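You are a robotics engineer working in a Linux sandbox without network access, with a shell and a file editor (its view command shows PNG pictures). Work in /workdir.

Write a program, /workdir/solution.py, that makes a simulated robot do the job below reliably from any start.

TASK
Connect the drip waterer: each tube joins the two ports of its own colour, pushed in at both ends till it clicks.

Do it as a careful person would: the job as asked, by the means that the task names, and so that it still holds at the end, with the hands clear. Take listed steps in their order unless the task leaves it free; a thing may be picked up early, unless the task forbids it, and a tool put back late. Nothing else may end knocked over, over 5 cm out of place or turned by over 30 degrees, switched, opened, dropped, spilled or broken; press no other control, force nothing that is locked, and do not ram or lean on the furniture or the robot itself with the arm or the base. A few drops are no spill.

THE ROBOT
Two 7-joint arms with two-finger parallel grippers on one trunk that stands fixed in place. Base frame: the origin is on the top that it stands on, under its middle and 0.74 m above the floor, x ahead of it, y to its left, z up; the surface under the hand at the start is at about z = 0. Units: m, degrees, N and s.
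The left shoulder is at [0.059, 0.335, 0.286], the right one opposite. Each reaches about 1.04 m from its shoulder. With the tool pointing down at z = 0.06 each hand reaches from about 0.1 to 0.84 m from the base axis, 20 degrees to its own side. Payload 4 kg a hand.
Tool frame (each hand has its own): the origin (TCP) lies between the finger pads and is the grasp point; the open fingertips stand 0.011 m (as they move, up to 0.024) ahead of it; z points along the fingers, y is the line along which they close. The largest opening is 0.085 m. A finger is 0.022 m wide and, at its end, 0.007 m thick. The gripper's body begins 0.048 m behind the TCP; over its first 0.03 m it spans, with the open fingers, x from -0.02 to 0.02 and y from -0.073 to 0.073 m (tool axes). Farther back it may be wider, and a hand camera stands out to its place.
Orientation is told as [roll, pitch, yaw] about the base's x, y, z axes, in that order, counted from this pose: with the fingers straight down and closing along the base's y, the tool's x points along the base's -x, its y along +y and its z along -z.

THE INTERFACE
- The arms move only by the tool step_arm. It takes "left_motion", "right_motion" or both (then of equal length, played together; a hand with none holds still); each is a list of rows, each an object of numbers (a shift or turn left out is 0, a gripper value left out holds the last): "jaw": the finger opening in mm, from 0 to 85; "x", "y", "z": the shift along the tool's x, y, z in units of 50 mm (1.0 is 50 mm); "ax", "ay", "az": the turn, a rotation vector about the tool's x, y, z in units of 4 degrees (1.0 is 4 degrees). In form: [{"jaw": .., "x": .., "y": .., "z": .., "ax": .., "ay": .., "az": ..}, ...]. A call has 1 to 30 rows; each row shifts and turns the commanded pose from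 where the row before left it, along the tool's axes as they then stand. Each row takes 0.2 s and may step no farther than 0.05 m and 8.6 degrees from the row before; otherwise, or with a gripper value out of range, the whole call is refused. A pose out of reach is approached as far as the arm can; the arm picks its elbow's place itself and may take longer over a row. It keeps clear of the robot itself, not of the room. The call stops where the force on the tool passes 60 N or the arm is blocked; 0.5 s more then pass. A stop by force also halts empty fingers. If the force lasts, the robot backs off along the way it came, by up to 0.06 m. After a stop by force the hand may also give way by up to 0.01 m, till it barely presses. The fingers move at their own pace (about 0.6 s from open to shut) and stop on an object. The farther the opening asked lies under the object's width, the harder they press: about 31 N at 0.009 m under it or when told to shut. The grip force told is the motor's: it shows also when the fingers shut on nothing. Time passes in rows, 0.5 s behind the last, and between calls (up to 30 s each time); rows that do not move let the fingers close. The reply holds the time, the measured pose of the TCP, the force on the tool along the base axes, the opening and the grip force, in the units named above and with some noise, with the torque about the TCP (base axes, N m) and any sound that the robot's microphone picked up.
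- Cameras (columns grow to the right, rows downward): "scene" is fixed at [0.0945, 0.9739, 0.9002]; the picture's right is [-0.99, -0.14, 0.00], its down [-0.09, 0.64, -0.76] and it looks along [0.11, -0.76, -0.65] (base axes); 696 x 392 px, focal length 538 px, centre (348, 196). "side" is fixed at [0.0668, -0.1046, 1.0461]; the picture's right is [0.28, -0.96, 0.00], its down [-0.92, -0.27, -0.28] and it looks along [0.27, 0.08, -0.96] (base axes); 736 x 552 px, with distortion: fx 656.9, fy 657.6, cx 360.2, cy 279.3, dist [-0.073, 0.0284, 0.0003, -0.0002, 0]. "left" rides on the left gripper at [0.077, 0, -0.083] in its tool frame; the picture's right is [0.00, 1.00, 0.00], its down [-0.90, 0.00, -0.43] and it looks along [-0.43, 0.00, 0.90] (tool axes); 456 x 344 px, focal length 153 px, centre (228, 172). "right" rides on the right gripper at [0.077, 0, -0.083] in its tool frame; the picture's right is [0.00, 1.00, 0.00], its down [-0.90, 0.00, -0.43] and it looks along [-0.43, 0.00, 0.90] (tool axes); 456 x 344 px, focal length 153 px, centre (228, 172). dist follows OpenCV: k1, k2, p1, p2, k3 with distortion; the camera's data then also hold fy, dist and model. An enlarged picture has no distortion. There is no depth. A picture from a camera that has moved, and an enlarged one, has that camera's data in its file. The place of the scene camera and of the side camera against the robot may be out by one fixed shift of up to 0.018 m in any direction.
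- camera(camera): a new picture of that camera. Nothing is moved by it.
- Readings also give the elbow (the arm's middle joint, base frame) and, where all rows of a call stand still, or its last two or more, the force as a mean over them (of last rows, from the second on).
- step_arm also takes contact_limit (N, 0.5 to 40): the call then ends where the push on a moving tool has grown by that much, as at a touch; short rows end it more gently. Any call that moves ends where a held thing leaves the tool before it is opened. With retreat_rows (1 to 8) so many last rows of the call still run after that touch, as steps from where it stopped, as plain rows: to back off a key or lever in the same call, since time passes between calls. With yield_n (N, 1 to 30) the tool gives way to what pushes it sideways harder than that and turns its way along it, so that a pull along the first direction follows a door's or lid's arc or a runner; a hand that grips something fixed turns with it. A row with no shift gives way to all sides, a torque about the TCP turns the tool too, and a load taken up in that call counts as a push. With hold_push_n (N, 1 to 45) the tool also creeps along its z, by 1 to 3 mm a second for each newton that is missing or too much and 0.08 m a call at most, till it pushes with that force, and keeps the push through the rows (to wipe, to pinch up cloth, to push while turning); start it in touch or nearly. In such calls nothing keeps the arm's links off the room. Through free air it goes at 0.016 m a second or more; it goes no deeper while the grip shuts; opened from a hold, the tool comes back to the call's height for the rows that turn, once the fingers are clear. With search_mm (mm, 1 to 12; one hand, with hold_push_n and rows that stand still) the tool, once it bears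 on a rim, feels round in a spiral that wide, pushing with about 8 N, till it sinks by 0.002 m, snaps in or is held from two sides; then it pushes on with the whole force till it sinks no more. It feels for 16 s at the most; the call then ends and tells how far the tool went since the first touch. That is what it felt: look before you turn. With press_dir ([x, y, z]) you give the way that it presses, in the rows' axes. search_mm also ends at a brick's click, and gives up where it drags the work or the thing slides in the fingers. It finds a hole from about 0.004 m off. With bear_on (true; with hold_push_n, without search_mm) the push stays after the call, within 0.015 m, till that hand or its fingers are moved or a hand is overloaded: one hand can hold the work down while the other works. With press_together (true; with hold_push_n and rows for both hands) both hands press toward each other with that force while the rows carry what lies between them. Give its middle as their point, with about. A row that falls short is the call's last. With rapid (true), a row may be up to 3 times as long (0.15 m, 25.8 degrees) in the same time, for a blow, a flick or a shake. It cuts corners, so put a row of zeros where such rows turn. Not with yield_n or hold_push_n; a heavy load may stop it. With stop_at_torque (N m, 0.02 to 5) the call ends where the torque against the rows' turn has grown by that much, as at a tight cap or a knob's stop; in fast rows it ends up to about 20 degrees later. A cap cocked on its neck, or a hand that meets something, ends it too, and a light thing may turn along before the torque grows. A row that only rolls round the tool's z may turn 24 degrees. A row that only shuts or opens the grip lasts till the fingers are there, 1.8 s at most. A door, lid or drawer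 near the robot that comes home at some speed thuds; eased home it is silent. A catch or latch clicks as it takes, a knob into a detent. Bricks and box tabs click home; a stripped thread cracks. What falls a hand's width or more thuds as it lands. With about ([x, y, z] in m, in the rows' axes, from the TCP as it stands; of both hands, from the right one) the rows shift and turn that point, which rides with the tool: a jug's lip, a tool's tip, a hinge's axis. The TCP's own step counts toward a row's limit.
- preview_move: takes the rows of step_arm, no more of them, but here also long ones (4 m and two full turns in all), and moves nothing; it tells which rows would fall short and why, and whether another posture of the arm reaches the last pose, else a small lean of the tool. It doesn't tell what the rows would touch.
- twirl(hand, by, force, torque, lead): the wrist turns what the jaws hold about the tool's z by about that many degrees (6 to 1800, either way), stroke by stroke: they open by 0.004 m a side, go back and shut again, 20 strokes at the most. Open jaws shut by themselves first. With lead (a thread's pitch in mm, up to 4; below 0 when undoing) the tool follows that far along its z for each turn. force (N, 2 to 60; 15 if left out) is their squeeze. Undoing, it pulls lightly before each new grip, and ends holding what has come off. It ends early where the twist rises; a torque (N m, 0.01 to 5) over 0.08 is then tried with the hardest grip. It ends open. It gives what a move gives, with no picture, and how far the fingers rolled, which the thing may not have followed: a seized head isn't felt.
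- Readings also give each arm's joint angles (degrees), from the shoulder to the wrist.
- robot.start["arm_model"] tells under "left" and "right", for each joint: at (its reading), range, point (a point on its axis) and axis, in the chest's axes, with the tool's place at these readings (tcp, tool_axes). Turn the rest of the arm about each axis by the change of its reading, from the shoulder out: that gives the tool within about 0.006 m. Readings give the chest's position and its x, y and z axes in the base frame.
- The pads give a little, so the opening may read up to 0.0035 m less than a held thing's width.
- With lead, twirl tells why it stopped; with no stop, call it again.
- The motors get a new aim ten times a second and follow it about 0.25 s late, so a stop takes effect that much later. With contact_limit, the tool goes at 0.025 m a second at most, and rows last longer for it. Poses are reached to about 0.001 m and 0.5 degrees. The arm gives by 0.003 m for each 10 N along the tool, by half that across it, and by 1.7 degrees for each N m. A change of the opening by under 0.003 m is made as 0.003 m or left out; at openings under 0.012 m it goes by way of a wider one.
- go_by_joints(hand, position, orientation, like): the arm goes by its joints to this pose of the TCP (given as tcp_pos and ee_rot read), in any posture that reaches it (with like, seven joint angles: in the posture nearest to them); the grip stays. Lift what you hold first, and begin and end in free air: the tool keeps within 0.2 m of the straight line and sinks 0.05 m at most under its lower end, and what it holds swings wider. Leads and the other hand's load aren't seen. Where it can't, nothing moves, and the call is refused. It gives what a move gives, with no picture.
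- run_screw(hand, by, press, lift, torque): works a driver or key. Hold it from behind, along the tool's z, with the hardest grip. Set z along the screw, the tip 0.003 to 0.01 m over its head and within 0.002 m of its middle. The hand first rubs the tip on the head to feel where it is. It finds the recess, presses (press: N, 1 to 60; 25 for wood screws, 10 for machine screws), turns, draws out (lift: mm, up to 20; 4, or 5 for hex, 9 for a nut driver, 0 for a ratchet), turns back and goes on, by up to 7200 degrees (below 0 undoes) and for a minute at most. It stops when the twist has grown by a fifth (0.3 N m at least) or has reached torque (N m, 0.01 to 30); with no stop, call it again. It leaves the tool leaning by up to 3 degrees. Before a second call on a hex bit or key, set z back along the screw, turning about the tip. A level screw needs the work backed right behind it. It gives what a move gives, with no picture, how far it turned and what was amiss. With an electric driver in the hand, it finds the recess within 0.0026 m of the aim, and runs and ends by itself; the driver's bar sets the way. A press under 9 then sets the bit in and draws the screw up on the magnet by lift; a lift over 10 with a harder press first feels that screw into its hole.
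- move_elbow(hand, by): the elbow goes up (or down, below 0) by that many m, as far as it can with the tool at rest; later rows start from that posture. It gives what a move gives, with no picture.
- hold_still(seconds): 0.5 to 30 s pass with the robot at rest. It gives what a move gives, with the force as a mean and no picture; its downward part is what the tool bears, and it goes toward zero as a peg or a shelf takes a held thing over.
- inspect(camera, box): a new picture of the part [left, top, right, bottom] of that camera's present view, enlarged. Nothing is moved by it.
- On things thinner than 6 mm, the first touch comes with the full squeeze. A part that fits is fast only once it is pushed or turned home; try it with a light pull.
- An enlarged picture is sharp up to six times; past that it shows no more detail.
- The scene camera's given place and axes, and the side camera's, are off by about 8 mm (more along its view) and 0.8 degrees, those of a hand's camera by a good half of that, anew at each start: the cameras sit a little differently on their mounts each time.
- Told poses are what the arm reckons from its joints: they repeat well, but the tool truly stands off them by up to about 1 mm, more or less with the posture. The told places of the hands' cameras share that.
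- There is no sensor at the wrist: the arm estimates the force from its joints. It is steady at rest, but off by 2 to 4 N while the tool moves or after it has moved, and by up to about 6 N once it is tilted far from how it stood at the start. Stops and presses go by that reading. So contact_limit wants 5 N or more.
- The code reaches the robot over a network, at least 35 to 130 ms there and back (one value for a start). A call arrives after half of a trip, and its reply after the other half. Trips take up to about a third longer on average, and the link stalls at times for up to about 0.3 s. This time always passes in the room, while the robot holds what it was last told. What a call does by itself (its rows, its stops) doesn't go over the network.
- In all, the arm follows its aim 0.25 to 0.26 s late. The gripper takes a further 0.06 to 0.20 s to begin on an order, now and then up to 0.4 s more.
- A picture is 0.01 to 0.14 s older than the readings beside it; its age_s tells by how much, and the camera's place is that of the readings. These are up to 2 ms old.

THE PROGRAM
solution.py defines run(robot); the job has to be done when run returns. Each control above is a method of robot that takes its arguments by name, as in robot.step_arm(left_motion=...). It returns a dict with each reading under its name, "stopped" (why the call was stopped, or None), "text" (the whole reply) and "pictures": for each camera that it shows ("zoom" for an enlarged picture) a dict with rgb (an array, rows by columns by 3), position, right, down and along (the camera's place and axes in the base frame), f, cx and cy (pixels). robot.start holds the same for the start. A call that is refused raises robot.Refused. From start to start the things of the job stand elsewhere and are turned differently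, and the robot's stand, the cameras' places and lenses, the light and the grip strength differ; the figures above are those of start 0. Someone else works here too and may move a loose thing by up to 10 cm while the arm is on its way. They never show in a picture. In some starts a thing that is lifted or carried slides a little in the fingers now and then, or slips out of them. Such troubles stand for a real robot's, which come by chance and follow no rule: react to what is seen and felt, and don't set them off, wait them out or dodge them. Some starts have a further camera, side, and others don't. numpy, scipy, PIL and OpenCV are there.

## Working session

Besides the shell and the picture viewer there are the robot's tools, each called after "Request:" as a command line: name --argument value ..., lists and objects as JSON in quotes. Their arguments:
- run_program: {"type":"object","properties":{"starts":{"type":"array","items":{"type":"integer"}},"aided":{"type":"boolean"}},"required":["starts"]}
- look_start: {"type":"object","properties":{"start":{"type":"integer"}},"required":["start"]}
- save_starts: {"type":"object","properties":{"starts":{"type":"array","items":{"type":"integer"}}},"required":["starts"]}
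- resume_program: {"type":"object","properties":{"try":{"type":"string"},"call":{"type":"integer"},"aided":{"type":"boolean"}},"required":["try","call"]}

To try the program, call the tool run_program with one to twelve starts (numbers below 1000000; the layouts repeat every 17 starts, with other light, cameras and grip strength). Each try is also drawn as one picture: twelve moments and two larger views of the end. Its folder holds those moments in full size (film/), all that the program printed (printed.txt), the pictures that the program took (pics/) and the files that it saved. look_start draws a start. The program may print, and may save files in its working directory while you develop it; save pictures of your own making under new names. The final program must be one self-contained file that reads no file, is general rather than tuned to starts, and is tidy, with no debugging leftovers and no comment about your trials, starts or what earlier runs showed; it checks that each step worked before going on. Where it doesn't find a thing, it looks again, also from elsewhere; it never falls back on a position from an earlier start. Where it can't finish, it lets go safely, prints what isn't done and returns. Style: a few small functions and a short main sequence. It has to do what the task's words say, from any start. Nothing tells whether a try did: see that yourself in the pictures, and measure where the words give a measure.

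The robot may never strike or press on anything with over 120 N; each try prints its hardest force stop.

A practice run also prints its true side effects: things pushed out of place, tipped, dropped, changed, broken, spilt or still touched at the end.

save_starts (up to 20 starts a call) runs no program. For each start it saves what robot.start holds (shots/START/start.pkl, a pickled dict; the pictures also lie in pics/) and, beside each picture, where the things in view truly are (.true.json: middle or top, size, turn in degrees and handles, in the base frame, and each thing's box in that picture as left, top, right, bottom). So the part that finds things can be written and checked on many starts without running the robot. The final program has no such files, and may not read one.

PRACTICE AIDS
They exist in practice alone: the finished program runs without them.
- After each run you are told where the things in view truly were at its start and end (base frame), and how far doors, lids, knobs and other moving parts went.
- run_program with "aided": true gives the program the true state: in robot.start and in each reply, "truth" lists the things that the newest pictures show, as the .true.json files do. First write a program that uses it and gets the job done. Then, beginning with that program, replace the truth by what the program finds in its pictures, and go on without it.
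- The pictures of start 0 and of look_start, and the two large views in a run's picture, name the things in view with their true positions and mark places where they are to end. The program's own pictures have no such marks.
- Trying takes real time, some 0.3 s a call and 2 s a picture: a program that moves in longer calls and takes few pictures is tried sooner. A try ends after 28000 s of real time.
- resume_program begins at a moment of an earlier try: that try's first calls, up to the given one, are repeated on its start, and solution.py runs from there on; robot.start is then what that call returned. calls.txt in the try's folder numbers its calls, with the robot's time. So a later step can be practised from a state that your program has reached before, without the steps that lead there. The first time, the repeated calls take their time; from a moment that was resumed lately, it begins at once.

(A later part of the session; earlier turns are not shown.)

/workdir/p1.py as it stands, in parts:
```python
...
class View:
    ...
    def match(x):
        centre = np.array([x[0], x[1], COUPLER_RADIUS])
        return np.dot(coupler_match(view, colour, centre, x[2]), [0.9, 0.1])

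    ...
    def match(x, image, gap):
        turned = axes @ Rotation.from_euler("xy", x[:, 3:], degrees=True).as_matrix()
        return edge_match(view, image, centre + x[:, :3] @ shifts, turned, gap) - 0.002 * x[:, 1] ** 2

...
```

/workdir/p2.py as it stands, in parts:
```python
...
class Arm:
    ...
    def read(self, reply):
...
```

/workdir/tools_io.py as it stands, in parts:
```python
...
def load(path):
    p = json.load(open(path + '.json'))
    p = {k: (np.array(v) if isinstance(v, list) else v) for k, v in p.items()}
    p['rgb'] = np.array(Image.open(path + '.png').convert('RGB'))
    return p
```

```bash
cd /workdir && sed -n 270,519p p1.py
```

```text
        fit = least_squares(misfit, np.r_[pose, 0, 0], loss="soft_l1", f_scale=0.3, x_scale=[0.001, 0.001, 1, 1, 1])
        pose, centres = fit.x[:3], {colour: station.port(colour, fit.x[:3]) for colour in centres}
    return pose, (np.abs(fit.fun[:-2]) < 1.0).sum() / (96 * len(centres))


def locate(view, station):
    """The pose of a station from its open ports in a picture, and the colours of the ports seen.

    A lone ring says little about the turn, so the turn last known is tried first and is favoured.
    """
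    def fellows(pose):
        return {colour: centre for colour, centre in rings if np.linalg.norm(centre - station.port(colour, pose)) < 0.007}

    rings = [(colour, centre) for colour in station.open_ports() for centre in spot_rings(view, colour)
             if station.pose is None or np.linalg.norm(centre - station.port(colour)) < (0.005 if station.fixed else 0.15)]
    best, known = (0.0, None, {}), 0 if station.pose is None else station.pose[2]
    for guess, (colour, centre) in itertools.product((known, -25, 25), rings):
        yaws = sorted(range(-44, 45, 2), key=lambda yaw: abs(yaw - guess))
        poses = [np.r_[(centre - station.ports[colour] * heading(yaw + 90))[:2], yaw] for yaw in yaws]
        pose = max(poses, key=lambda pose: len(fellows(pose)))
        centres = fellows(pose)
        if len(centres) >= len(best[2]) and (guess == known or len(centres) == 1):
            pose, share = fit_rings(view, station, pose, centres)
            merit = share * len(centres) + 0.15 * (guess == known)
            if share > 0.4 and abs(pose[2]) < 60 and merit > best[0]:
                best = (merit, pose, centres)
    return best[1], list(best[2])


def plug_cover(view, station, colour):
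    """How much of the place just before a port shows its colour: near 1 with a coupler in it, near 0 without."""
    patch = lattice(-np.arange(0.012, 0.031, 0.002), np.arange(-0.006, 0.0061, 0.002), [0]) @ frame(station.pose[2])
    return view.sample(view.tint(colour), station.port(colour) + patch).mean()


def shows_open(view, station, colour):
    return (plug_cover(view, station, colour) < 0.35
            and any(np.linalg.norm(centre - station.port(colour)) < 0.025 for centre in spot_rings(view, colour)))


def sharp_rings(view, pump):
    """The rims of those open rings of the pump that show clearly in a view, as (colour, edges)."""
    for colour in pump.open_ports():
        for centre in [c for c in spot_rings(view, colour) if np.linalg.norm(c - pump.port(colour)) < 0.03][:1]:
            for _ in range(3):
                edges = ring_edges(view, centre, pump.pose[2])
                centre = least_squares(lambda c: np.r_[ring_misfit(view, edges, c, pump.pose[2]), c - centre], centre,
                                       loss="soft_l1", f_scale=0.3, x_scale=0.001).x
            if len(edges[1]) > 50:
                yield colour, edges


def fit_mount(views, pump, fingers):
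    """How a camera sits on its mount, and the pump's pose, from views of its open ports taken from several sides.

    fingers is a view of the hand's own fingers, with the point between their tips.
    """
    def misfit(x):
        mount, pose, slack = x[:6], x[6:9], x[9:].reshape(-1, 3)
        moved = [View(view.picture, mount) for view in views]
        rims = np.concatenate([ring_misfit(moved[k], edges, pump.port(c, pose) + slack[k], pose[2]) for k, c, edges in sightings])
        aside = View(fingers[0].picture, mount).project(fingers[1]) @ [1, -slant] - top
        return np.r_[rims / (1 + (rims / 0.6) ** 2) ** 0.25, aside * 3, mount[:3] * 200, mount[3:] * 100, slack.ravel() * 2000]

    top, slant = mirror_line(*fingers)
    sightings = [(k, colour, edges) for k, view in enumerate(views) for colour, edges in sharp_rings(view, pump)]
    if len({k for k, _, _ in sightings}) < 4:
        raise Setback("the pump's rings were not seen from enough sides")
    scale = np.r_[[0.001] * 3, [0.005] * 3, 0.001, 0.001, 1, [0.001] * 3 * len(views)]
    x = least_squares(misfit, np.r_[np.zeros(6), pump.pose, np.zeros(3 * len(views))], x_scale=scale, xtol=1e-4, ftol=1e-4).x
    log("   mount", x[:9], len(sightings), np.abs(x[9:]).max())  #D
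    return x[:6], x[6:9]


def mirror_line(view, middle):
    """The line of a picture in which the fingers, with this point between them, are mirror images: (column at the top, slant)."""
    column, row = np.round(view.project(middle)).astype(int)
    grey = cv2.GaussianBlur(view.rgb.mean(2), (0, 0), 1.2)
    slope, rows = np.clip(np.gradient(grey, axis=1), -4, 4), np.arange(row - 20, min(row + 120, len(grey)))[:, None]

    def likeness(line):
        middles = (line[0] + line[1] * rows).astype(int)
        left, right = (slope[rows, np.clip(middles + side * np.arange(45, 110), 0, slope.shape[1] - 1)] for side in (-1, 1))
        return -(left * right).sum()

    lines = lattice(column + np.arange(-90, 91), np.arange(-0.2, 0.201, 0.02))
    return max(((through - slant * row, slant) for through, slant in lines), key=likeness)


def coupler_match(view, colour, centre, yaw):
    """How well a coupler at this place explains the picture: (outline, dark stem), each from 0 to 1."""
    shapes = [view.project(centre + part @ frame(yaw)) - 0.5 for part in (BODY, BOOT, STEM, TAIL)]
    halo = int(0.003 * view.f / max((centre - view.origin) @ view.axes[:, 2], 0.05)) + 1
    low = np.floor(np.vstack(shapes[:3]).min(0)).astype(int) - halo - 1
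    high = np.ceil(np.vstack(shapes[:3]).max(0)).astype(int) + halo + 2
    if low.min() < 0 or high[0] > view.rgb.shape[1] or high[1] > view.rgb.shape[0]:
        return 0.0, 0.0
    window = np.s_[low[1]:high[1], low[0]:high[0]]
    tint, grey = view.tint(colour)[window], view.rgb[window].max(2)
    scale = max(1, 160 // max(tint.shape))
    masks = []
    for shape in shapes:
        mask = np.zeros((tint.shape[0] * scale, tint.shape[1] * scale), np.uint8)
        corners = np.round(((shape - low + 0.5) * scale - 0.5) * 16).astype(np.int32)
        cv2.fillConvexPoly(mask, cv2.convexHull(corners), 255, cv2.LINE_AA, 4)
        masks.append(cv2.resize(mask, tint.shape[::-1], interpolation=cv2.INTER_AREA) / np.float32(255))
    solid = np.maximum(masks[0], masks[1])
    around = np.clip(cv2.dilate(solid, np.ones((2 * halo + 1,) * 2)) - np.maximum(solid, masks[3]), 0, 1)
    stem = np.clip(masks[2] - solid, 0, 1)
    dark = (1 - tint) * ramp(grey / ((grey * solid).sum() / solid.sum() + 1), 0.75, 0.45)
    return (tint * solid).sum() / (solid.sum() + (tint * around).sum()), (dark * stem).sum() / (stem.sum() + 1)


def fit_coupler(view, colour, near):
    """The coupler that lies on the table near a point, and how well it matches."""
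    def match(x):
        centre = np.array([x[0], x[1], COUPLER_RADIUS])
        return np.dot(coupler_match(view, colour, centre, x[2]), [0.9, 0.1])

    def polish(yaw):
        start = np.array([near[0], near[1], yaw])
        options = {"initial_simplex": np.vstack([start, start + np.diag([0.002, 0.002, 8])]), "fatol": 2e-4, "xatol": 9}
        x = minimize(lambda x: -match(x), start, method="Nelder-Mead", options=options).x
        return End(colour, np.array([x[0], x[1], COUPLER_RADIUS]), (x[2] + 180) % 360 - 180), match(x)

    def tube_behind(end):
        tint, line = view.tint(colour), np.linspace(0.022, 0.036, 8)[:, None] * heading(end.yaw)
        return (view.sample(tint, end.centre - 0.002 * UP - line) - view.sample(tint, end.centre + line)).mean()

    yaw = max(range(0, 360, 15), key=lambda yaw: match([near[0], near[1], yaw]))
    return max(polish(yaw), polish(yaw + 180), key=lambda fit: fit[1] + 0.2 * tube_behind(fit[0]))


def spot_couplers(view, colour):
    """What may be couplers of this colour on the table in a picture, as (end, match), the surest first."""
    xs, ys = np.arange(0.09, 0.62, 0.001), np.arange(-0.46, 0.46, 0.001)
    places = lattice(xs, ys, [COUPLER_RADIUS]).reshape(len(xs), len(ys), 3)
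    depth = ndimage.distance_transform_edt(ndimage.binary_closing(view.sample(view.tint(colour), places) > 0.5))
    labels, _ = ndimage.label(depth > 5.5)
    found = []
    for k, box in enumerate(ndimage.find_objects(labels), 1):
        core = labels[box] == k
        if depth[box][core].max() < 17 and max(core.shape) < 90:
            found.append(fit_coupler(view, colour, np.average(places[box][core], 0, (depth[box][core] - 5.5) ** 3)))
    return sorted(found, key=lambda fit: -fit[1])


def trace(view, end, count=27):
    """Follow a tube back from its coupler, also under other tubes: yields (point, yaw toward the coupler) at every centimetre."""
    tint, yaw = cv2.GaussianBlur(view.tint(end.colour), (0, 0), 1.5), end.yaw
    point = end.centre * [1, 1, 0] + TUBE_RADIUS * UP - 0.025 * heading(yaw)
    for _ in range(count):
        yield point, yaw
        for spread, reach in (45, np.arange(0.004, 0.025, 0.002)), (25, np.arange(0.025, 0.06, 0.002)):
            yaws = yaw + np.arange(-spread, spread + 1, 5)
            cover = view.sample(tint, point - np.array([heading(a) for a in yaws])[:, None] * reach[:, None]).mean(1)
            if cover.max() > 0.25:
                break
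        else:
            return
        yaw = yaws[cover.argmax()]
        point = point - 0.01 * heading(yaw)


def far_end(view, end):
    """Roughly where the other end of a coupler's tube is, for when that is hidden; None if the tube can't be followed."""
    seen_at = view.onto(view.project(end.centre), COUPLER_RADIUS * UP, UP)
    way = list(trace(view, end._replace(centre=seen_at), 60))
    if len(way) < 12:
        return None
    point, yaw = way[-3]
    return End(end.colour, (point - 0.004 * heading(yaw)) * [1, 1, 0] + COUPLER_RADIUS * UP, yaw % 360 - 180)


def centre_on_tube(view, colour, point, yaw):
    """The point on the middle line of a tube that runs along yaw near this point."""
    points = point + lattice([-0.004, 0, 0.004], np.arange(-0.012, 0.0121, 0.0005), [0]) @ frame(yaw)
    tint = view.sample(view.tint(colour), points) > 0.5
    if not 18 < tint.sum() < 60:
        raise Setback("the tube does not lie as it seemed to")
    return points[tint].mean(0)


def tube_map(view, colours):
    """Where tubes of these colours lie in a picture, without the fringes that blur makes."""
    tints = [view.tint(colour) for colour in colours] or [view.tint("white") * 0]
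    return cv2.morphologyEx(np.max(tints, 0), cv2.MORPH_OPEN, np.ones((3, 3)))


def crosses(view, tubes, start, stop, height=2 * TUBE_RADIUS):
    """Whether a straight line at this height over the table meets one of these tubes."""
    points = np.linspace(start, stop, int(np.linalg.norm(stop - start) / 0.0015) + 2) * [1, 1, 0] + height * UP
    return (view.sample(tubes, points) > 0.5).sum() >= 2


def crowded(view, others, centre, yaw, radius, jaw):
    """Whether another tube lies where the fingers would come down beside this point."""
    reach = np.arange(radius + 0.002, jaw / 2000 + 0.0085, 0.001)
    prints = lattice(np.arange(-0.014, 0.0141, 0.001), np.r_[-reach, reach], [0]) @ frame(yaw)
    return (view.sample(others, centre * [1, 1, 0] + 0.004 * UP + prints) > 0.5).sum() > 20


def edge_match(view, image, centres, axes, gap):
    """How well the edges of a coupler, at each of these places, lie on steps in an image."""
    corners = view.project(centres[:, None, None] + np.einsum("nij,ekj->neki", axes, EDGES))
    along = corners[:, :, 1:] - corners[:, :, :1]
    across = along[..., ::-1] * [gap, -gap] / np.linalg.norm(along, axis=-1, keepdims=True)
    pixels = corners[:, :, :1] + along * np.linspace(0.15, 0.85, 6)[:, None]
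    steps = np.tanh(np.linalg.norm(values_at(image, pixels + across) - values_at(image, pixels - across), axis=-1) / 0.2).mean(2)
    return (steps[:, :-3].sum(1) - steps[:, -3:].sum(1)) / (len(EDGES) - 3)


def sight_hold(view, place, tool, hold):
    """How a coupler now sits in the fingers of a tool at this place, and how well that matches; hold is how it last sat."""
    centre, axes = place + tool @ hold.offset, tool @ attitude(0, hold.tilt, 0).T
    ray = (centre - view.origin) / np.linalg.norm(centre - view.origin)
    shifts = np.array([np.cross(ray, axes[:, 1]), ray, axes[:, 1]]) / 1000
    coarse, fine = (cv2.GaussianBlur(np.log(view.rgb + 20), (0, 0), blur) for blur in (1.5, 1.0))

    def match(x, image, gap):
        turned = axes @ Rotation.from_euler("xy", x[:, 3:], degrees=True).as_matrix()
        return edge_match(view, image, centre + x[:, :3] @ shifts, turned, gap) - 0.002 * x[:, 1] ** 2

    def polish(x):
        options = {"initial_simplex": np.vstack([x, x + np.diag([0.3, 1.5, 0.3, 4, 2])]), "xatol": 0.1, "fatol": 1e-4}
        fit = minimize(lambda x: -match(x[None], fine, 1.5)[0], x, method="Nelder-Mead", options=options)
        return -fit.fun - 0.06 * (max(abs(fit.x[0]) / 2, abs(fit.x[4]) / 4) > 1), fit.x

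    seeds = []
    for pitch in np.arange(-24, np.degrees(np.arccos(ray @ axes[:, 0])) - 12, 2):
        grid = lattice(np.arange(-9, 9.1, 0.4), [-3, 0, 3], [-0.8, 0, 0.8], np.arange(-20, 21, 8), [pitch])
        scores = match(grid, coarse, 2.5)
        seeds.append((scores.max() + (pitch == 0), grid[scores.argmax()]))
    score, x = max((polish(x) for _, x in sorted(seeds, key=lambda seed: -seed[0])[:6]), key=lambda fit: fit[0])
    log("   hold", np.round(x, 1), round(score, 2))  #D
    return Hold(hold.offset + tool.T @ (x[:3] @ shifts), hold.tilt + x[4]), score


def sight_socket(view, colour, port, yaw, roll):
    """Where a port's socket is, seen through the gap between the fingers; None if it is not near that place."""
    shifts = lattice([0], np.arange(-0.009, 0.0091, 0.00025), np.arange(-0.006, 0.0061, 0.00025)) @ frame(yaw)
    around, top = np.arange(0, 360, 15), roll + np.arange(-24, 25, 6)
    pairs = np.vstack([circles(yaw, [RING_INNER - 0.0005, RING_INNER + 0.0005], around), circles(yaw, [0.0028, 0.0037], around),
                       circles(yaw, [RING_OUTER - 0.0005, RING_OUTER + 0.0005], top)])
    rgb = view.sample(view.rgb, port + shifts[:, None, None] + pairs)
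    scores = np.tanh(np.linalg.norm(rgb[:, :, 0] - rgb[:, :, 1], axis=-1) / 40).mean(1)
    socket = port + shifts[scores.argmax()]
    painted = view.sample(view.tint(colour), socket + circles(yaw, [0.008, 0.010, 0.012], top)).mean()
    log("   socket", frame(yaw) @ (socket - port) * 1000, round(scores.max(), 2), round(painted, 2))  #D
    return view.onto(view.project(socket), port, UP) if scores.max() > 0.45 and painted > 0.3 else None
```

```bash
cd /workdir && grep -n -A26 "connect white.*canister" runs/048_start157/printed.txt | cut -c1-170 | head -90; cat dbg.py
```

```text
42:connect white [0.32 0.2 ] to canister left [89. 28.  0.] regrip
43-     > stopped in row 1 (left hand): the force on the tool changed by as much as was as None [0.3199 0.2004 0.0295] [-1.2  0.   1.5] 319.7
44-   caged 10.8 0.1 10 0.78
45-     > stopped in row 5 (left hand): the force on the tool changed by as much as was as None [0.3215 0.1941 0.0314] [ 2.2 -0.8  2.6] 323.8
46-   down [ 1.5269 -4.1575  4.0451] [ 2.2 -0.9  2.7]
47-Setback: the fingers met something on their way down
48-   no plan for white [0.3212 0.2176] 107 canister left crowded None
49-   no plan for white [0.3212 0.2176] 107 canister right crowded None
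50-   rest at [0.3  0.14] 107
51-shift white [0.3212 0.2176] 107 left [0.3212 0.2176] [107.  10.   0.] 22 0.0051
52-   close [-0.933  -0.6473] -2.6 0.94
53-   grip 0.0148 [-0.3 -0.2 -0.2] [-0.6 -0.9  0.6]
54:connect white [0.3  0.14] to canister left [107.  28.   0.] regrip
55-   caged 23.1 3.8 21 0.72
56-Setback: the coupler has got away from between the fingers
57:connect white [0.2847 0.1846] to canister left [135.  28.   0.]
58-   close [-1.1268  0.2839] -5.0 0.9
59-   grip 0.0151 [ 0.5 -0.5  0.2] [ 1.8 -1.   0.4]
60-   hold [ 0.4 -1.1 -0.9 -3.4  6.3] 0.68
61-   hold [-0.8  0.7  0.6 -2.8  0.1] 0.57
62-   socket [ 0.   -1.25 -1.25] 0.9 1.0
63-   in [-5.5 -0.  -0.1] [-2.1 -0.3  0. ] 
64-   full [-1.5  0.1  0.4] [-15.7   1.5  -1.4] MORE
65-   full [-0.5  0.2  1. ] [-23.    2.8  -1.4] MORE
66-   pushed [-1.3  0.3  0.3] [-4.6  0.3 -0.7] None
67-   pulled 0.1 3.1
68-   hold [ 0.2  0.2 -0.1 -1.9  1.1] 0.59
69-   socket [ 0.   -1.25 -1.  ] 0.91 1.0
70-   in [-6.  -0.2  0.3] [-0.8  0.3  1.8] 
71-   full [-1.9 -0.5  0.8] [-15.5   2.5   1.8] MORE
72-   full [-1.1 -0.5  1.3] [-22.3   3.7   0. ] MORE
73-   pushed [-1.8 -0.4  0.4] [-3.3  0.8  2.1] None
74-   pulled 0.1 3.4
75-   trouble: the white coupler did not click home
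76-   rest at [0.34 0.04] -5
77-     > stopped in row 4 (left hand): the force on the tool changed by as much as was as None [0.3303 0.0413 0.0327] [0.  1.8 3.4] 475.2
78-Setback: the white coupler did not click home
79-   no plan for white [0.3105 0.1919] 73 canister right  None
80:connect white [0.3105 0.1919] to canister left [73. 28.  0.]
81-   close [-0.806  -0.9657] -5.3 0.9
82-   grip 0.0148 [-0.6 -0.6 -0.1] [ 0.5 -0.8  2.1]
83-   hold [-0.7 -0.  -0.5  0.3 -1.8] 0.72
84-   hold [-0.6 -0.3  0.1  0.9  0.3] 0.63
85-   socket [ 0.  -1.  -1.5] 0.92 1.0
86-   in [-5.8 -0.1  0.5] [-2.5  0.8 -0.4] 
87-   full [-0.2  0.3  0. ] [-11.9   0.8  -5. ] MORE
88-   full [0.7 0.3 0.2] [-19.1   0.2  -5.3] MORE
89-   pushed [ 0.3  0.4 -0.6] [-5.1  0.5 -1.7] None
90-   pulled 1.7 0.5
91-   hold [-0.2  0.8 -0.2  0.3  1. ] 0.62
92-   socket [ 0.  -1.  -1.5] 0.93 1.0
93-   in [-5.5  0.1 -0.8] [0.6 1.  1.3] 
94-   full [-0.6 -0.1  0.3] [-11.9  -0.1  -2.7] MORE
95-   full [-0.2 -0.   0.4] [-19.3   0.   -2.3] MORE
96-   pushed [-0.4 -0.2 -0.1] [-3.8  0.  -0.4] None
97-   pulled 1.3 2.5
98-   trouble: the white coupler did not click home
99-   rest at [0.36 0.08] -5
100-Setback: the white coupler did not click home
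101-connect blue [0.3118 0.2797] to left planter left [90. 22.  0.]
102-   close [-0.6447 -0.622 ] 1.9 0.95
103-   grip 0.0151 [0.3 0.3 0. ] [-0.3  0.1  1.1]
104-   hold [-0.7 -0.7 -0.5  2.1  0.2] 0.81
105-   hold [-0.3 -0.6  0.2  1.7  0.1] 0.79
106-   socket [ 0.   -1.   -1.25] 0.91 1.0
--
181:connect white [0.24   0.0881] to canister left [63. 28.  0.]
182-   close [-0.9629 -1.4206] -3.6 0.9
183-   grip 0.0148 [-0.4 -0.5  0.2] [ 0.9 -0.4  1.1]
184-   hold [-0.8 -0.6 -0.6 -0.7  0.1] 0.74
185-   hold [-0.3 -0.8  0.2 -0.7 -0.1] 0.69
186-   socket [ 0.  -1.  -1.5] 0.9 1.0
187-   in [-6.   0.  -0.5] [-2.3  0.6  0.6] 
188-   full [2.  0.1 0.1] [-5.8  0.8 -5.9] 
189-   pushed [ 2.5  0.2 -0.3] [-1.2 -1.3 -2. ] snap
190-   pulled -0.0 6.8
191-                                                                                                                                                                      
192-Every tube has clicked home at both ends.
np.set_printoptions(precision=4, suppress=True, linewidth=220)  #D
def log(*a):  #D
    print(" ".join(str(x) for x in a).replace("array", "").replace("np.float64", "").replace("np.float32", ""))  #D
```

```bash
cd /workdir && ls shots | head -3; f=$(ls shots/*/pics/*side.true.json | head -1); python - <<EOF
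import json
d=json.load(open("$f"))
print(type(d))
for t in (d if isinstance(d,list) else d.get('things',d)):
    print(t)
EOF
cat t_calls.py; ls runs | tail -8
```

```text
0
1
10
<class 'dict'>
{'name': 'red tube', 'centre': [0.183, 0.018, 0.003], 'corners': [[0.158, -0.24, 0.007], [0.158, -0.24, 0.007], [0.207, 0.277, 0.007], [0.207, 0.277, 0.007]], 'top_z': 0.007, 'box': [167, 322, 470, 448]}
{'name': 'red coupler', 'centre': [0.209, 0.297, 0.007], 'size': [0.015, 0.015, 0.043], 'yaw': -7.0, 'tilt': 90, 'foot_top_z': [0.0, 0.015], 'box': [143, 311, 168, 326]}
{'name': 'red coupler', 'centre': [0.157, -0.26, 0.007], 'size': [0.015, 0.015, 0.043], 'yaw': -8.0, 'tilt': 90, 'foot_top_z': [0.0, 0.015], 'box': [467, 444, 495, 459]}
{'name': 'blue tube', 'centre': [0.265, -0.01, 0.003], 'corners': [[0.246, -0.239, 0.007], [0.246, -0.239, 0.007], [0.284, 0.22, 0.007], [0.284, 0.22, 0.007]], 'top_z': 0.007, 'box': [216, 288, 482, 394]}
{'name': 'blue coupler', 'centre': [0.286, 0.239, 0.007], 'size': [0.015, 0.015, 0.043], 'yaw': -7.0, 'tilt': 90, 'foot_top_z': [0.0, 0.015], 'box': [193, 278, 218, 292]}
{'name': 'blue coupler', 'centre': [0.244, -0.258, 0.007], 'size': [0.015, 0.015, 0.043], 'yaw': -7.0, 'tilt': 90, 'foot_top_z': [0.0, 0.015], 'box': [480, 389, 507, 404]}
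{'name': 'green tube', 'centre': [0.349, -0.223, 0.004], 'corners': [[0.327, -0.06, 0.007], [0.372, -0.387, 0.007], [0.372, -0.387, 0.007], [0.327, -0.06, 0.007]], 'top_z': 0.007, 'box': [387, 311, 589, 345]}
{'name': 'green coupler', 'centre': [0.324, -0.04, 0.007], 'size': [0.015, 0.015, 0.043], 'yaw': 6.0, 'tilt': 90, 'foot_top_z': [0.0, 0.015], 'box': [362, 305, 388, 317]}
{'name': 'green coupler', 'centre': [0.375, -0.406, 0.007], 'size': [0.015, 0.015, 0.043], 'yaw': 6.0, 'tilt': 90, 'foot_top_z': [0.0, 0.015], 'box': [589, 338, 616, 350]}
{'name': 'yellow tube', 'centre': [0.407, -0.216, 0.004], 'corners': [[0.37, -0.086, 0.007], [0.444, -0.346, 0.007], [0.444, -0.346, 0.007], [0.37, -0.086, 0.007]], 'top_z': 0.007, 'box': [411, 288, 574, 301]}
{'name': 'yellow coupler', 'centre': [0.365, -0.068, 0.007], 'size': [0.015, 0.015, 0.043], 'yaw': 15.0, 'tilt': 90, 'foot_top_z': [0.0, 0.015], 'box': [385, 287, 411, 296]}
{'name': 'yellow coupler', 'centre': [0.449, -0.365, 0.007], 'size': [0.015, 0.015, 0.043], 'yaw': 15.0, 'tilt': 90, 'foot_top_z': [0.0, 0.015], 'box': [573, 289, 599, 300]}
{'name': 'white tube', 'centre': [0.346, 0.233, 0.004], 'corners': [[0.3, 0.35, 0.007], [0.391, 0.117, 0.007], [0.391, 0.117, 0.007], [0.3, 0.35, 0.007]], 'top_z': 0.007, 'box': [147, 245, 295, 260]}
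{'name': 'white coupler', 'centre': [0.293, 0.368, 0.007], 'size': [0.015, 0.015, 0.043], 'yaw': 20.0, 'tilt': 90, 'foot_top_z': [0.0, 0.015], 'box': [123, 254, 148, 264]}
{'name': 'white coupler', 'centre': [0.398, 0.099, 0.007], 'size': [0.015, 0.015, 0.043], 'yaw': 20.0, 'tilt': 90, 'foot_top_z': [0.0, 0.015], 'box': [294, 240, 320, 251]}
{'name': 'black velvet planter', 'centre': [0.537, 0.32, 0.077], 'size': [0.16, 0.13, 0.153], 'yaw': -78.0, 'tilt': 0, 'foot_top_z': [0.0, 0.153], 'box': [150, 83, 261, 179]}
import sys,re
for d in sys.argv[1:]:
    L=[l.split() for l in open(f'runs/{d}/calls.txt')]
    s=''.join({'inspect':'i','step_arm':'s','hold_still':'h','go_by_joints':'g'}.get(l[3],'?') for l in L)
    print(d,[(m.start()+1,m.group(0)) for m in re.finditer(r'(?<=[^i])iishs+i?',s)])
048_start166
048_start167
048_start168
048_start170
048_start182
049_start157
050_start157
051_start164
```

```bash
cd /workdir && for r in runs/049* runs/050* runs/051*; do echo $r; cat $r/printed.txt | cut -c1-170; done; grep -n -A18 "connect yellow.*right planter" runs/048_start164/printed.txt | cut -c1-170 | head -60
```

```text
runs/049_start157
start [0. 0. 0.] [27.1, -25.7, -18.4] [-22.7  -4.5  -1.4] [-0.38  0.34  0.06] None None
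nose down 1.5 [ 0.1 -0.1 -0.1] [27.0, -24.4, -18.3] [-22.3  -5.7  -2.8] [-0.12  0.27  0.02] None None
nose down 3.0 [ 0.2 -0.1 -0.1] [27.2, -22.7, -18.2] [-19.5  -4.3  -3.4] [-0.29  0.38 -0.11] None None
nose down 4.5 [ 0.2 -0.1  0. ] [27.3, -21.0, -18.5] [-20.6  -4.   -4. ] [-0.26  0.23  0.01] None None
nose down 0.0 [ 0.7 -0.3  0.3] [27.4, -25.4, -18.3] [-21.5  -3.9  -3.6] [-0.13  0.3   0.08] None None
nose down -1.5 [ 0.8 -0.1  0.2] [27.1, -27.2, -18.6] [-20.1  -4.3  -3.6] [0.02 0.25 0.15] None None
nose down -3.0 [1.  0.1 0.6] [27.1, -28.5, -18.4] [-20.3  -3.5  -3.4] [-0.23  0.32  0.23] None None
nose down -4.5 [1.9 0.1 0.5] [27.4, -30.1, -18.5] [-18.1  -3.6  -3.1] [-0.07  0.28  0.09] None None
nose down 0.0 [1.9 0.1 0.5] [27.3, -26.1, -18.4] [-18.3  -3.7  -3.2] [-0.36  0.31  0.1 ] None None
yaw left 1.5 [2.  0.2 0.4] [27.0, -26.0, -17.0] [-19.2  -3.4  -3.4] [-0.26  0.15  0.04] None None
yaw left 3.0 [ 2.1 -0.   0.4] [27.2, -26.1, -15.7] [-17.5  -2.1  -3.5] [-0.21  0.08 -0.09] None None
yaw left 4.5 [ 2.3 -0.   0.4] [27.0, -25.8, -14.1] [-19.2  -2.8  -2.9] [-0.27  0.11 -0.05] None None
yaw left 0.0 [ 2.  -0.1  0.4] [27.1, -25.9, -18.3] [-17.4  -3.7  -2.6] [-0.18  0.39  0.13] None None
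yaw left -1.5 [1.6 0.2 0.3] [27.0, -26.1, -20.0] [-17.6  -5.   -3.6] [-0.19  0.31  0.04] None None
yaw left -3.0 [ 1.7 -0.1  0.2] [27.3, -25.9, -21.5] [-18.4  -4.4  -2.8] [-0.15  0.34  0.07] None None
yaw left -4.5 [1.5 0.1 0.5] [27.3, -26.0, -23.0] [-18.3  -4.5  -3. ] [-0.09  0.27  0.2 ] None None
yaw left 0.0 [ 1.9 -0.1  0.5] [27.1, -25.9, -18.2] [-16.3  -3.2  -2.7] [-0.14  0.41  0.09] None None
runs/050_start157
start [0. 0. 0.] [26.0, -22.2, -16.6] [-17.1  -4.9  -5.8] [-0.2   0.55  0.18] None None
nose down 1.5 [ 0.  -0.1 -0.4] [26.0, -20.6, -16.7] [-16.6  -3.4  -7.3] [-0.16  0.59  0.14] None None
nose down 3.0 [0.1 0.  0. ] [26.2, -19.1, -16.4] [-17.8  -3.4  -5.2] [-0.4   0.37  0.15] None None
nose down 4.5 [-0.1  0.  -0.3] [25.9, -17.6, -16.3] [-16.7  -4.8  -6.3] [-0.33  0.43  0.18] None None
nose down 0.0 [ 0.2  0.  -0.1] [26.1, -22.0, -16.4] [-17.5  -4.6  -4.1] [-0.19  0.43 -0.01] None None
nose down -1.5 [2.6 0.6 0.3] [26.0, -23.9, -16.5] [-13.8  -3.5  -5.5] [-0.34  0.42  0.05] None None
nose down -3.0 [4.3 0.7 0.5] [25.9, -25.4, -16.5] [-9.5 -1.9 -6.9] [-0.3   0.29 -0.03] snap None
runs/051_start164
start [0. 0. 0.] [-9.1, -28.0, -1.7] [-18.6   3.   -2.9] [ 0.16  0.11 -0.06] None None
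nose down 1.5 [ 0.2 -0.1  0. ] [-9.2, -26.7, -1.8] [-20.6   3.6  -2.1] [ 0.08 -0.05 -0.01] None None
nose down 3.0 [-0. -0.  0.] [-9.1, -25.3, -1.6] [-18.8   4.7  -1.3] [ 0.05  0.31 -0.12] None None
nose down 4.5 [-0.  0. -0.] [-9.1, -24.0, -1.7] [-19.6   3.6  -2.8] [ 0.13  0.17 -0.12] None None
nose down 0.0 [ 0.8  0.5 -0.1] [-9.3, -28.2, -1.4] [-16.9   3.2  -3.6] [ 0.33  0.11 -0.23] None None
nose down -1.5 [ 1.   0.6 -0.4] [-9.0, -29.8, -1.5] [-16.5   2.6  -3.3] [ 0.31  0.21 -0.13] None None
nose down -3.0 [ 2.3  0.7 -0.2] [-8.8, -31.2, -1.7] [-15.1   2.3  -3.3] [0.38 0.27 0.04] None None
nose down -4.5 [ 2.9  0.6 -0.2] [-9.0, -32.8, -1.6] [-14.4   2.9  -4. ] [0.18 0.44 0.06] None None
nose down 0.0 [ 3.   0.7 -0.2] [-9.2, -28.3, -1.5] [-13.6   3.4  -5.2] [ 0.18 -0.15 -0.03] None None
yaw left 1.5 [ 2.7  0.6 -0.5] [-8.9, -28.5, -0.2] [-12.3   4.3  -6.2] [ 0.26  0.08 -0.17] None None
yaw left 3.0 [ 3.   0.9 -0.2] [-8.9, -28.3, 1.2] [-13.3   3.5  -5.1] [ 0.16  0.03 -0.02] None None
yaw left 4.5 [ 2.8  0.9 -0.3] [-9.2, -28.5, 2.8] [-13.4   4.   -4.1] [ 0.09  0.3  -0.25] None None
yaw left 0.0 [ 2.9  0.4 -0.5] [-8.9, -28.3, -1.4] [-12.8   2.6  -4.7] [ 0.3   0.16 -0.14] None None
yaw left -1.5 [ 2.8  0.5 -0.3] [-8.9, -28.3, -3.2] [-13.8   3.9  -3.5] [ 0.18  0.35 -0.07] None None
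yaw left -3.0 [ 2.8  0.7 -0.1] [-9.0, -28.3, -4.6] [-12.3   4.5  -3.8] [ 0.22  0.34 -0.17] None None
yaw left -4.5 [ 3.   0.7 -0.2] [-8.6, -28.4, -6.3] [-12.9   3.7  -3.8] [ 0.45  0.24 -0.05] None None
yaw left 0.0 [ 2.8  0.7 -0.2] [-9.0, -28.3, -1.7] [-13.8   4.   -4.9] [0.36 0.07 0.01] None None
23:connect yellow [ 0.4869 -0.2248] to right planter right [-10.  28.   0.]
24-   mount [-0.0032 -0.0048 -0.0002 -0.0042 -0.0032 -0.0006  0.4792 -0.055   0.0568] 20 0.00025410821645897137
25-   close [-3.4909  1.032 ] -3.3 0.97
26-   grip 0.0148 [0.7 0.1 0. ] [-0.6 -0.3 -0.8]
27-   hold [ 0.2 -0.5 -0.2 -0.3  6.8] 0.71
28-   hold [ 0.1  0.1  0.1 -0.4  0.2] 0.83
29-   socket [ 0.   0.  -0.5] 0.75 1.0
30-     > stopped in row 7 (right hand): the force on the tool changed by as much as was a None [ 0.4877 -0.2274  0.0554] [-2.5 -0.6  5.8] 226.6
31-   in [-8.4 -0.3  0.7] [-2.5 -0.6  5.8] 
32-   full [-4.1 -0.3  1.4] [-15.6   1.1   1.3] MORE
33-   full [-2.2  0.7  1.9] [-18.5   3.8  -3. ] MORE
34-   pushed [-2.7  0.6  0.9] [-2.5  2.8  0.1] None
35-   pulled 0.1 4.4
36-   hold [ 0.  -0.1 -0.2  1.   0.1] 0.83
37-   socket [-0.    0.75  0.  ] 0.83 1.0
38-     > stopped in row 8 (right hand): the force on the tool changed by as much as was a None [ 0.4897 -0.2267  0.0556] [-4.5 -0.4  0.6] 246.1
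39-   in [-8.3 -0.2  1. ] [-4.5 -0.4  0.6] 
40-   full [-4.5 -0.2  1.8] [-18.7   0.6   1.8] MORE
41-   full [-1.9  0.8  1.9] [-19.8   2.2   0.5] MORE
--
53:connect yellow [ 0.38 -0.16] to right planter right [-4. 10.  0.] regrip
54-   caged 0.2 -1.6 0 0.87
55-   grip 0.0152 [ 0.5 -0.6 -0.2] [0.6 1.3 0.1]
56-   hold [-0.6 -0.1 -0.1 -5.  -2.8] 0.88
57-   hold [-0.1 -0.5  0.1 -4.7  0.1] 0.89
58-   socket [ 0.  -0.5 -1.5] 0.9 1.0
59-   in [-7.8  0.  -1.3] [-4.9  2.2 -1.3] 
60-   full [ 1.5 -0.1 -0.9] [-12.4   3.7  -1.3] 
61-   pushed [ 1.4 -0.1 -1. ] [-6.2  2.2 -1.7] snap
62-   pulled 0.2 1.1
63-connect green [ 0.452  -0.4183] to right planter right [-83.  22.   0.]
64-   close [-2.4043  0.3441] -1.0 0.94
65-   grip 0.0148 [-0.1 -0.2  0. ] [-1.2 -0.3  0.2]
66-   hold [-0.6 -0.  -0.9 -0.7 -0.1] 0.75
67-   hold [ 0.2 -0.3  0.5  1.4 -0.2] 0.76
68-   socket [ 0.   -0.75 -1.  ] 0.82 1.0
69-   in [-7.4  0.1 -0.1] [-3.9  1.6  2.6] 
70-   full [0.9 0.1 0.5] [-8.3  4.6 -1.9] 
71-   pushed [0.8 0.2 0.2] [-3.7  2.4 -0.8] snap
```

```bash
cd /workdir && cat > t_mis.py <<'EOF'
import re,glob,sys,numpy as np
rows=[]
for d in sorted(glob.glob('runs/0*')):
    n=int(d[5:8])
    if n<int(sys.argv[1]): continue
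    try: L=open(d+'/printed.txt').read().split('\n')
    except: continue
    cur=None
    for l in L:
        m=re.match(r'connect (\w+) .* to (.*) (left|right) \[ *(\S+) +(\S+) +(\S+?) *\]',l)
        if m: cur=(m[1],m[2],m[3],float(m[5]));k=0;P=[];full=None;rim=False
        if l.startswith(('reseat','shift')): cur=None
        if not cur: continue
        if l.startswith('   again'): P=[]
        m=re.match(r'   hold \[(.*?)\] (\S+)',l)
        if m: P.append(float(m[1].split()[4]))
        m=re.match(r'   full \[(.*?)\] \[(.*?)\]',l)
        if m and full is None: full=(np.array(m[1].split(),float),np.array(m[2].split(),float),'MORE' in l)
        if l.startswith('   in'): full=None; rim='RIM' in l
        m=re.match(r'   pushed \[(.*?)\] \[(.*?)\] (\w+)',l)
        if m:
            k+=1
            if k==1 and full is not None:
                ht=cur[3]+sum(P); before=cur[3]+sum(P[:-1]); pt=np.clip(before,25 if 'can' in cur[1] else 10,30)
                rows.append((d[5:],cur,ht,pt,full,m[3]=='snap' and not full[2]))
print(len(rows))
for lo,hi in (0,14),(14,20),(20,25),(25,40):
  for a,b in (-9,-3),(-3,-1.5),(-1.5,-.5),(-.5,.5),(.5,1.5),(1.5,3),(3,9):
    R=[r for r in rows if lo<=r[3]<hi and a<=r[2]-r[3]<b]
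    if R: print((lo,hi),(a,b),len(R),'stall',sum(not r[5] for r in R),'x %.1f'%np.mean([r[4][0][0] for r in R]),'F %.1f'%np.mean([np.hypot(*r[4][1][:2]) for r in R]))
for r in rows:
    if not r[5]: print(r[0],r[1],round(r[2],1),round(r[3],1),r[4][0],r[4][1])
EOF
python t_mis.py 30
```

```text
463
(0, 14) (-3, -1.5) 2 stall 0 x 1.4 F 11.3
(0, 14) (-1.5, -0.5) 6 stall 0 x 1.2 F 10.2
(0, 14) (-0.5, 0.5) 18 stall 0 x 0.9 F 12.3
(0, 14) (1.5, 3) 1 stall 1 x -2.1 F 18.7
(14, 20) (-9, -3) 6 stall 0 x -0.4 F 13.7
(14, 20) (-3, -1.5) 11 stall 0 x 0.8 F 12.0
(14, 20) (-1.5, -0.5) 18 stall 0 x 0.8 F 11.2
(14, 20) (-0.5, 0.5) 149 stall 1 x 0.8 F 11.6
(14, 20) (0.5, 1.5) 7 stall 0 x 0.6 F 11.8
(20, 25) (-9, -3) 2 stall 0 x 0.9 F 9.7
(20, 25) (-3, -1.5) 4 stall 1 x 0.3 F 11.0
(20, 25) (-1.5, -0.5) 10 stall 0 x 0.9 F 11.7
(20, 25) (-0.5, 0.5) 84 stall 2 x 0.7 F 11.6
(20, 25) (0.5, 1.5) 3 stall 0 x 0.7 F 11.9
(25, 40) (-9, -3) 3 stall 0 x 0.3 F 11.6
(25, 40) (-3, -1.5) 7 stall 1 x -0.5 F 14.0
(25, 40) (-1.5, -0.5) 19 stall 2 x 0.1 F 12.8
(25, 40) (-0.5, 0.5) 98 stall 6 x -0.1 F 13.4
(25, 40) (0.5, 1.5) 10 stall 0 x -0.2 F 14.0
(25, 40) (3, 9) 5 stall 5 x -2.2 F 16.6
031_start108 ('white', 'canister', 'left', 28.0) 27.5 28.6 [-4.2  0.1 -2. ] [-22.9   2.1   6.4]
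031_start108 ('red', 'left planter', 'left', 28.0) 27.7 27.8 [-3.2  1.2 -1.8] [-20.   -2.    4.5]
031_start114 ('red', 'left planter', 'left', 28.0) 28.0 28.5 [-3.1  1.2 -1.6] [-19.8  -1.8   4.1]
031_start118 ('blue', 'left planter', 'left', 28.0) 33.4 30.0 [-1.4 -0.   0.5] [-15.2   1.4   4.5]
036_start127 ('blue', 'left planter', 'left', 22.0) 23.5 23.7 [-2.   0.2  0.2] [-10.5  -6.2  -4.1]
036_start131 ('green', 'right planter', 'right', 16.0) 15.9 13.5 [-2.1  0.3  0.7] [-18.    5.    2.7]
036_start135 ('blue', 'left planter', 'left', 28.0) 33.2 30.0 [-1.9 -0.8  1.3] [-16.5  -3.   -1.6]
036_start138 ('white', 'canister', 'left', 28.0) 29.3 29.3 [-5.2 -1.4  1.1] [-20.7  -1.4  -0.5]
039_start131 ('white', 'pump', 'right', 28.0) 27.8 28.4 [-1.2  0.4  1.8] [-13.6  -1.9  -0.6]
039_start133 ('yellow', 'right planter', 'right', 22.0) 20.1 22.5 [-0.8 -0.1 -1. ] [-14.2   1.4  -3.7]
039_start135 ('blue', 'left planter', 'left', 28.0) 33.4 30.0 [-2.  -1.5  1.5] [-19.   -3.9   2.6]
042_start142 ('red', 'pump', 'right', 28.0) 25.8 28.3 [-1.8 -0.2 -0.4] [-10.3   1.8  -5.6]
042_start169 ('red', 'left planter', 'left', 28.0) 27.3 27.8 [-2.3  0.3  0.8] [-14.4  -0.7  -0.9]
048_start157 ('white', 'canister', 'left', 28.0) 34.4 30.0 [-1.5  0.1  0.4] [-15.7   1.5  -1.4]
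048_start157 ('white', 'canister', 'left', 28.0) 26.5 26.2 [-0.2  0.3  0. ] [-11.9   0.8  -5. ]
048_start158 ('yellow', 'right planter', 'right', 22.0) 21.9 21.9 [-2.2 -0.4  1. ] [-15.9   3.1   1.8]
048_start159 ('red', 'left planter', 'left', 28.0) 28.0 28.4 [-2.3  0.2  1.6] [-16.9  -2.7  -2.2]
048_start164 ('yellow', 'right planter', 'right', 28.0) 35.0 30.0 [-4.1 -0.3  1.4] [-15.6   1.1   1.3]
048_start170 ('yellow', 'pump', 'left', 16.0) 15.6 15.2 [-2.3 -0.2 -0.1] [-12.3   3.2   0.6]
```

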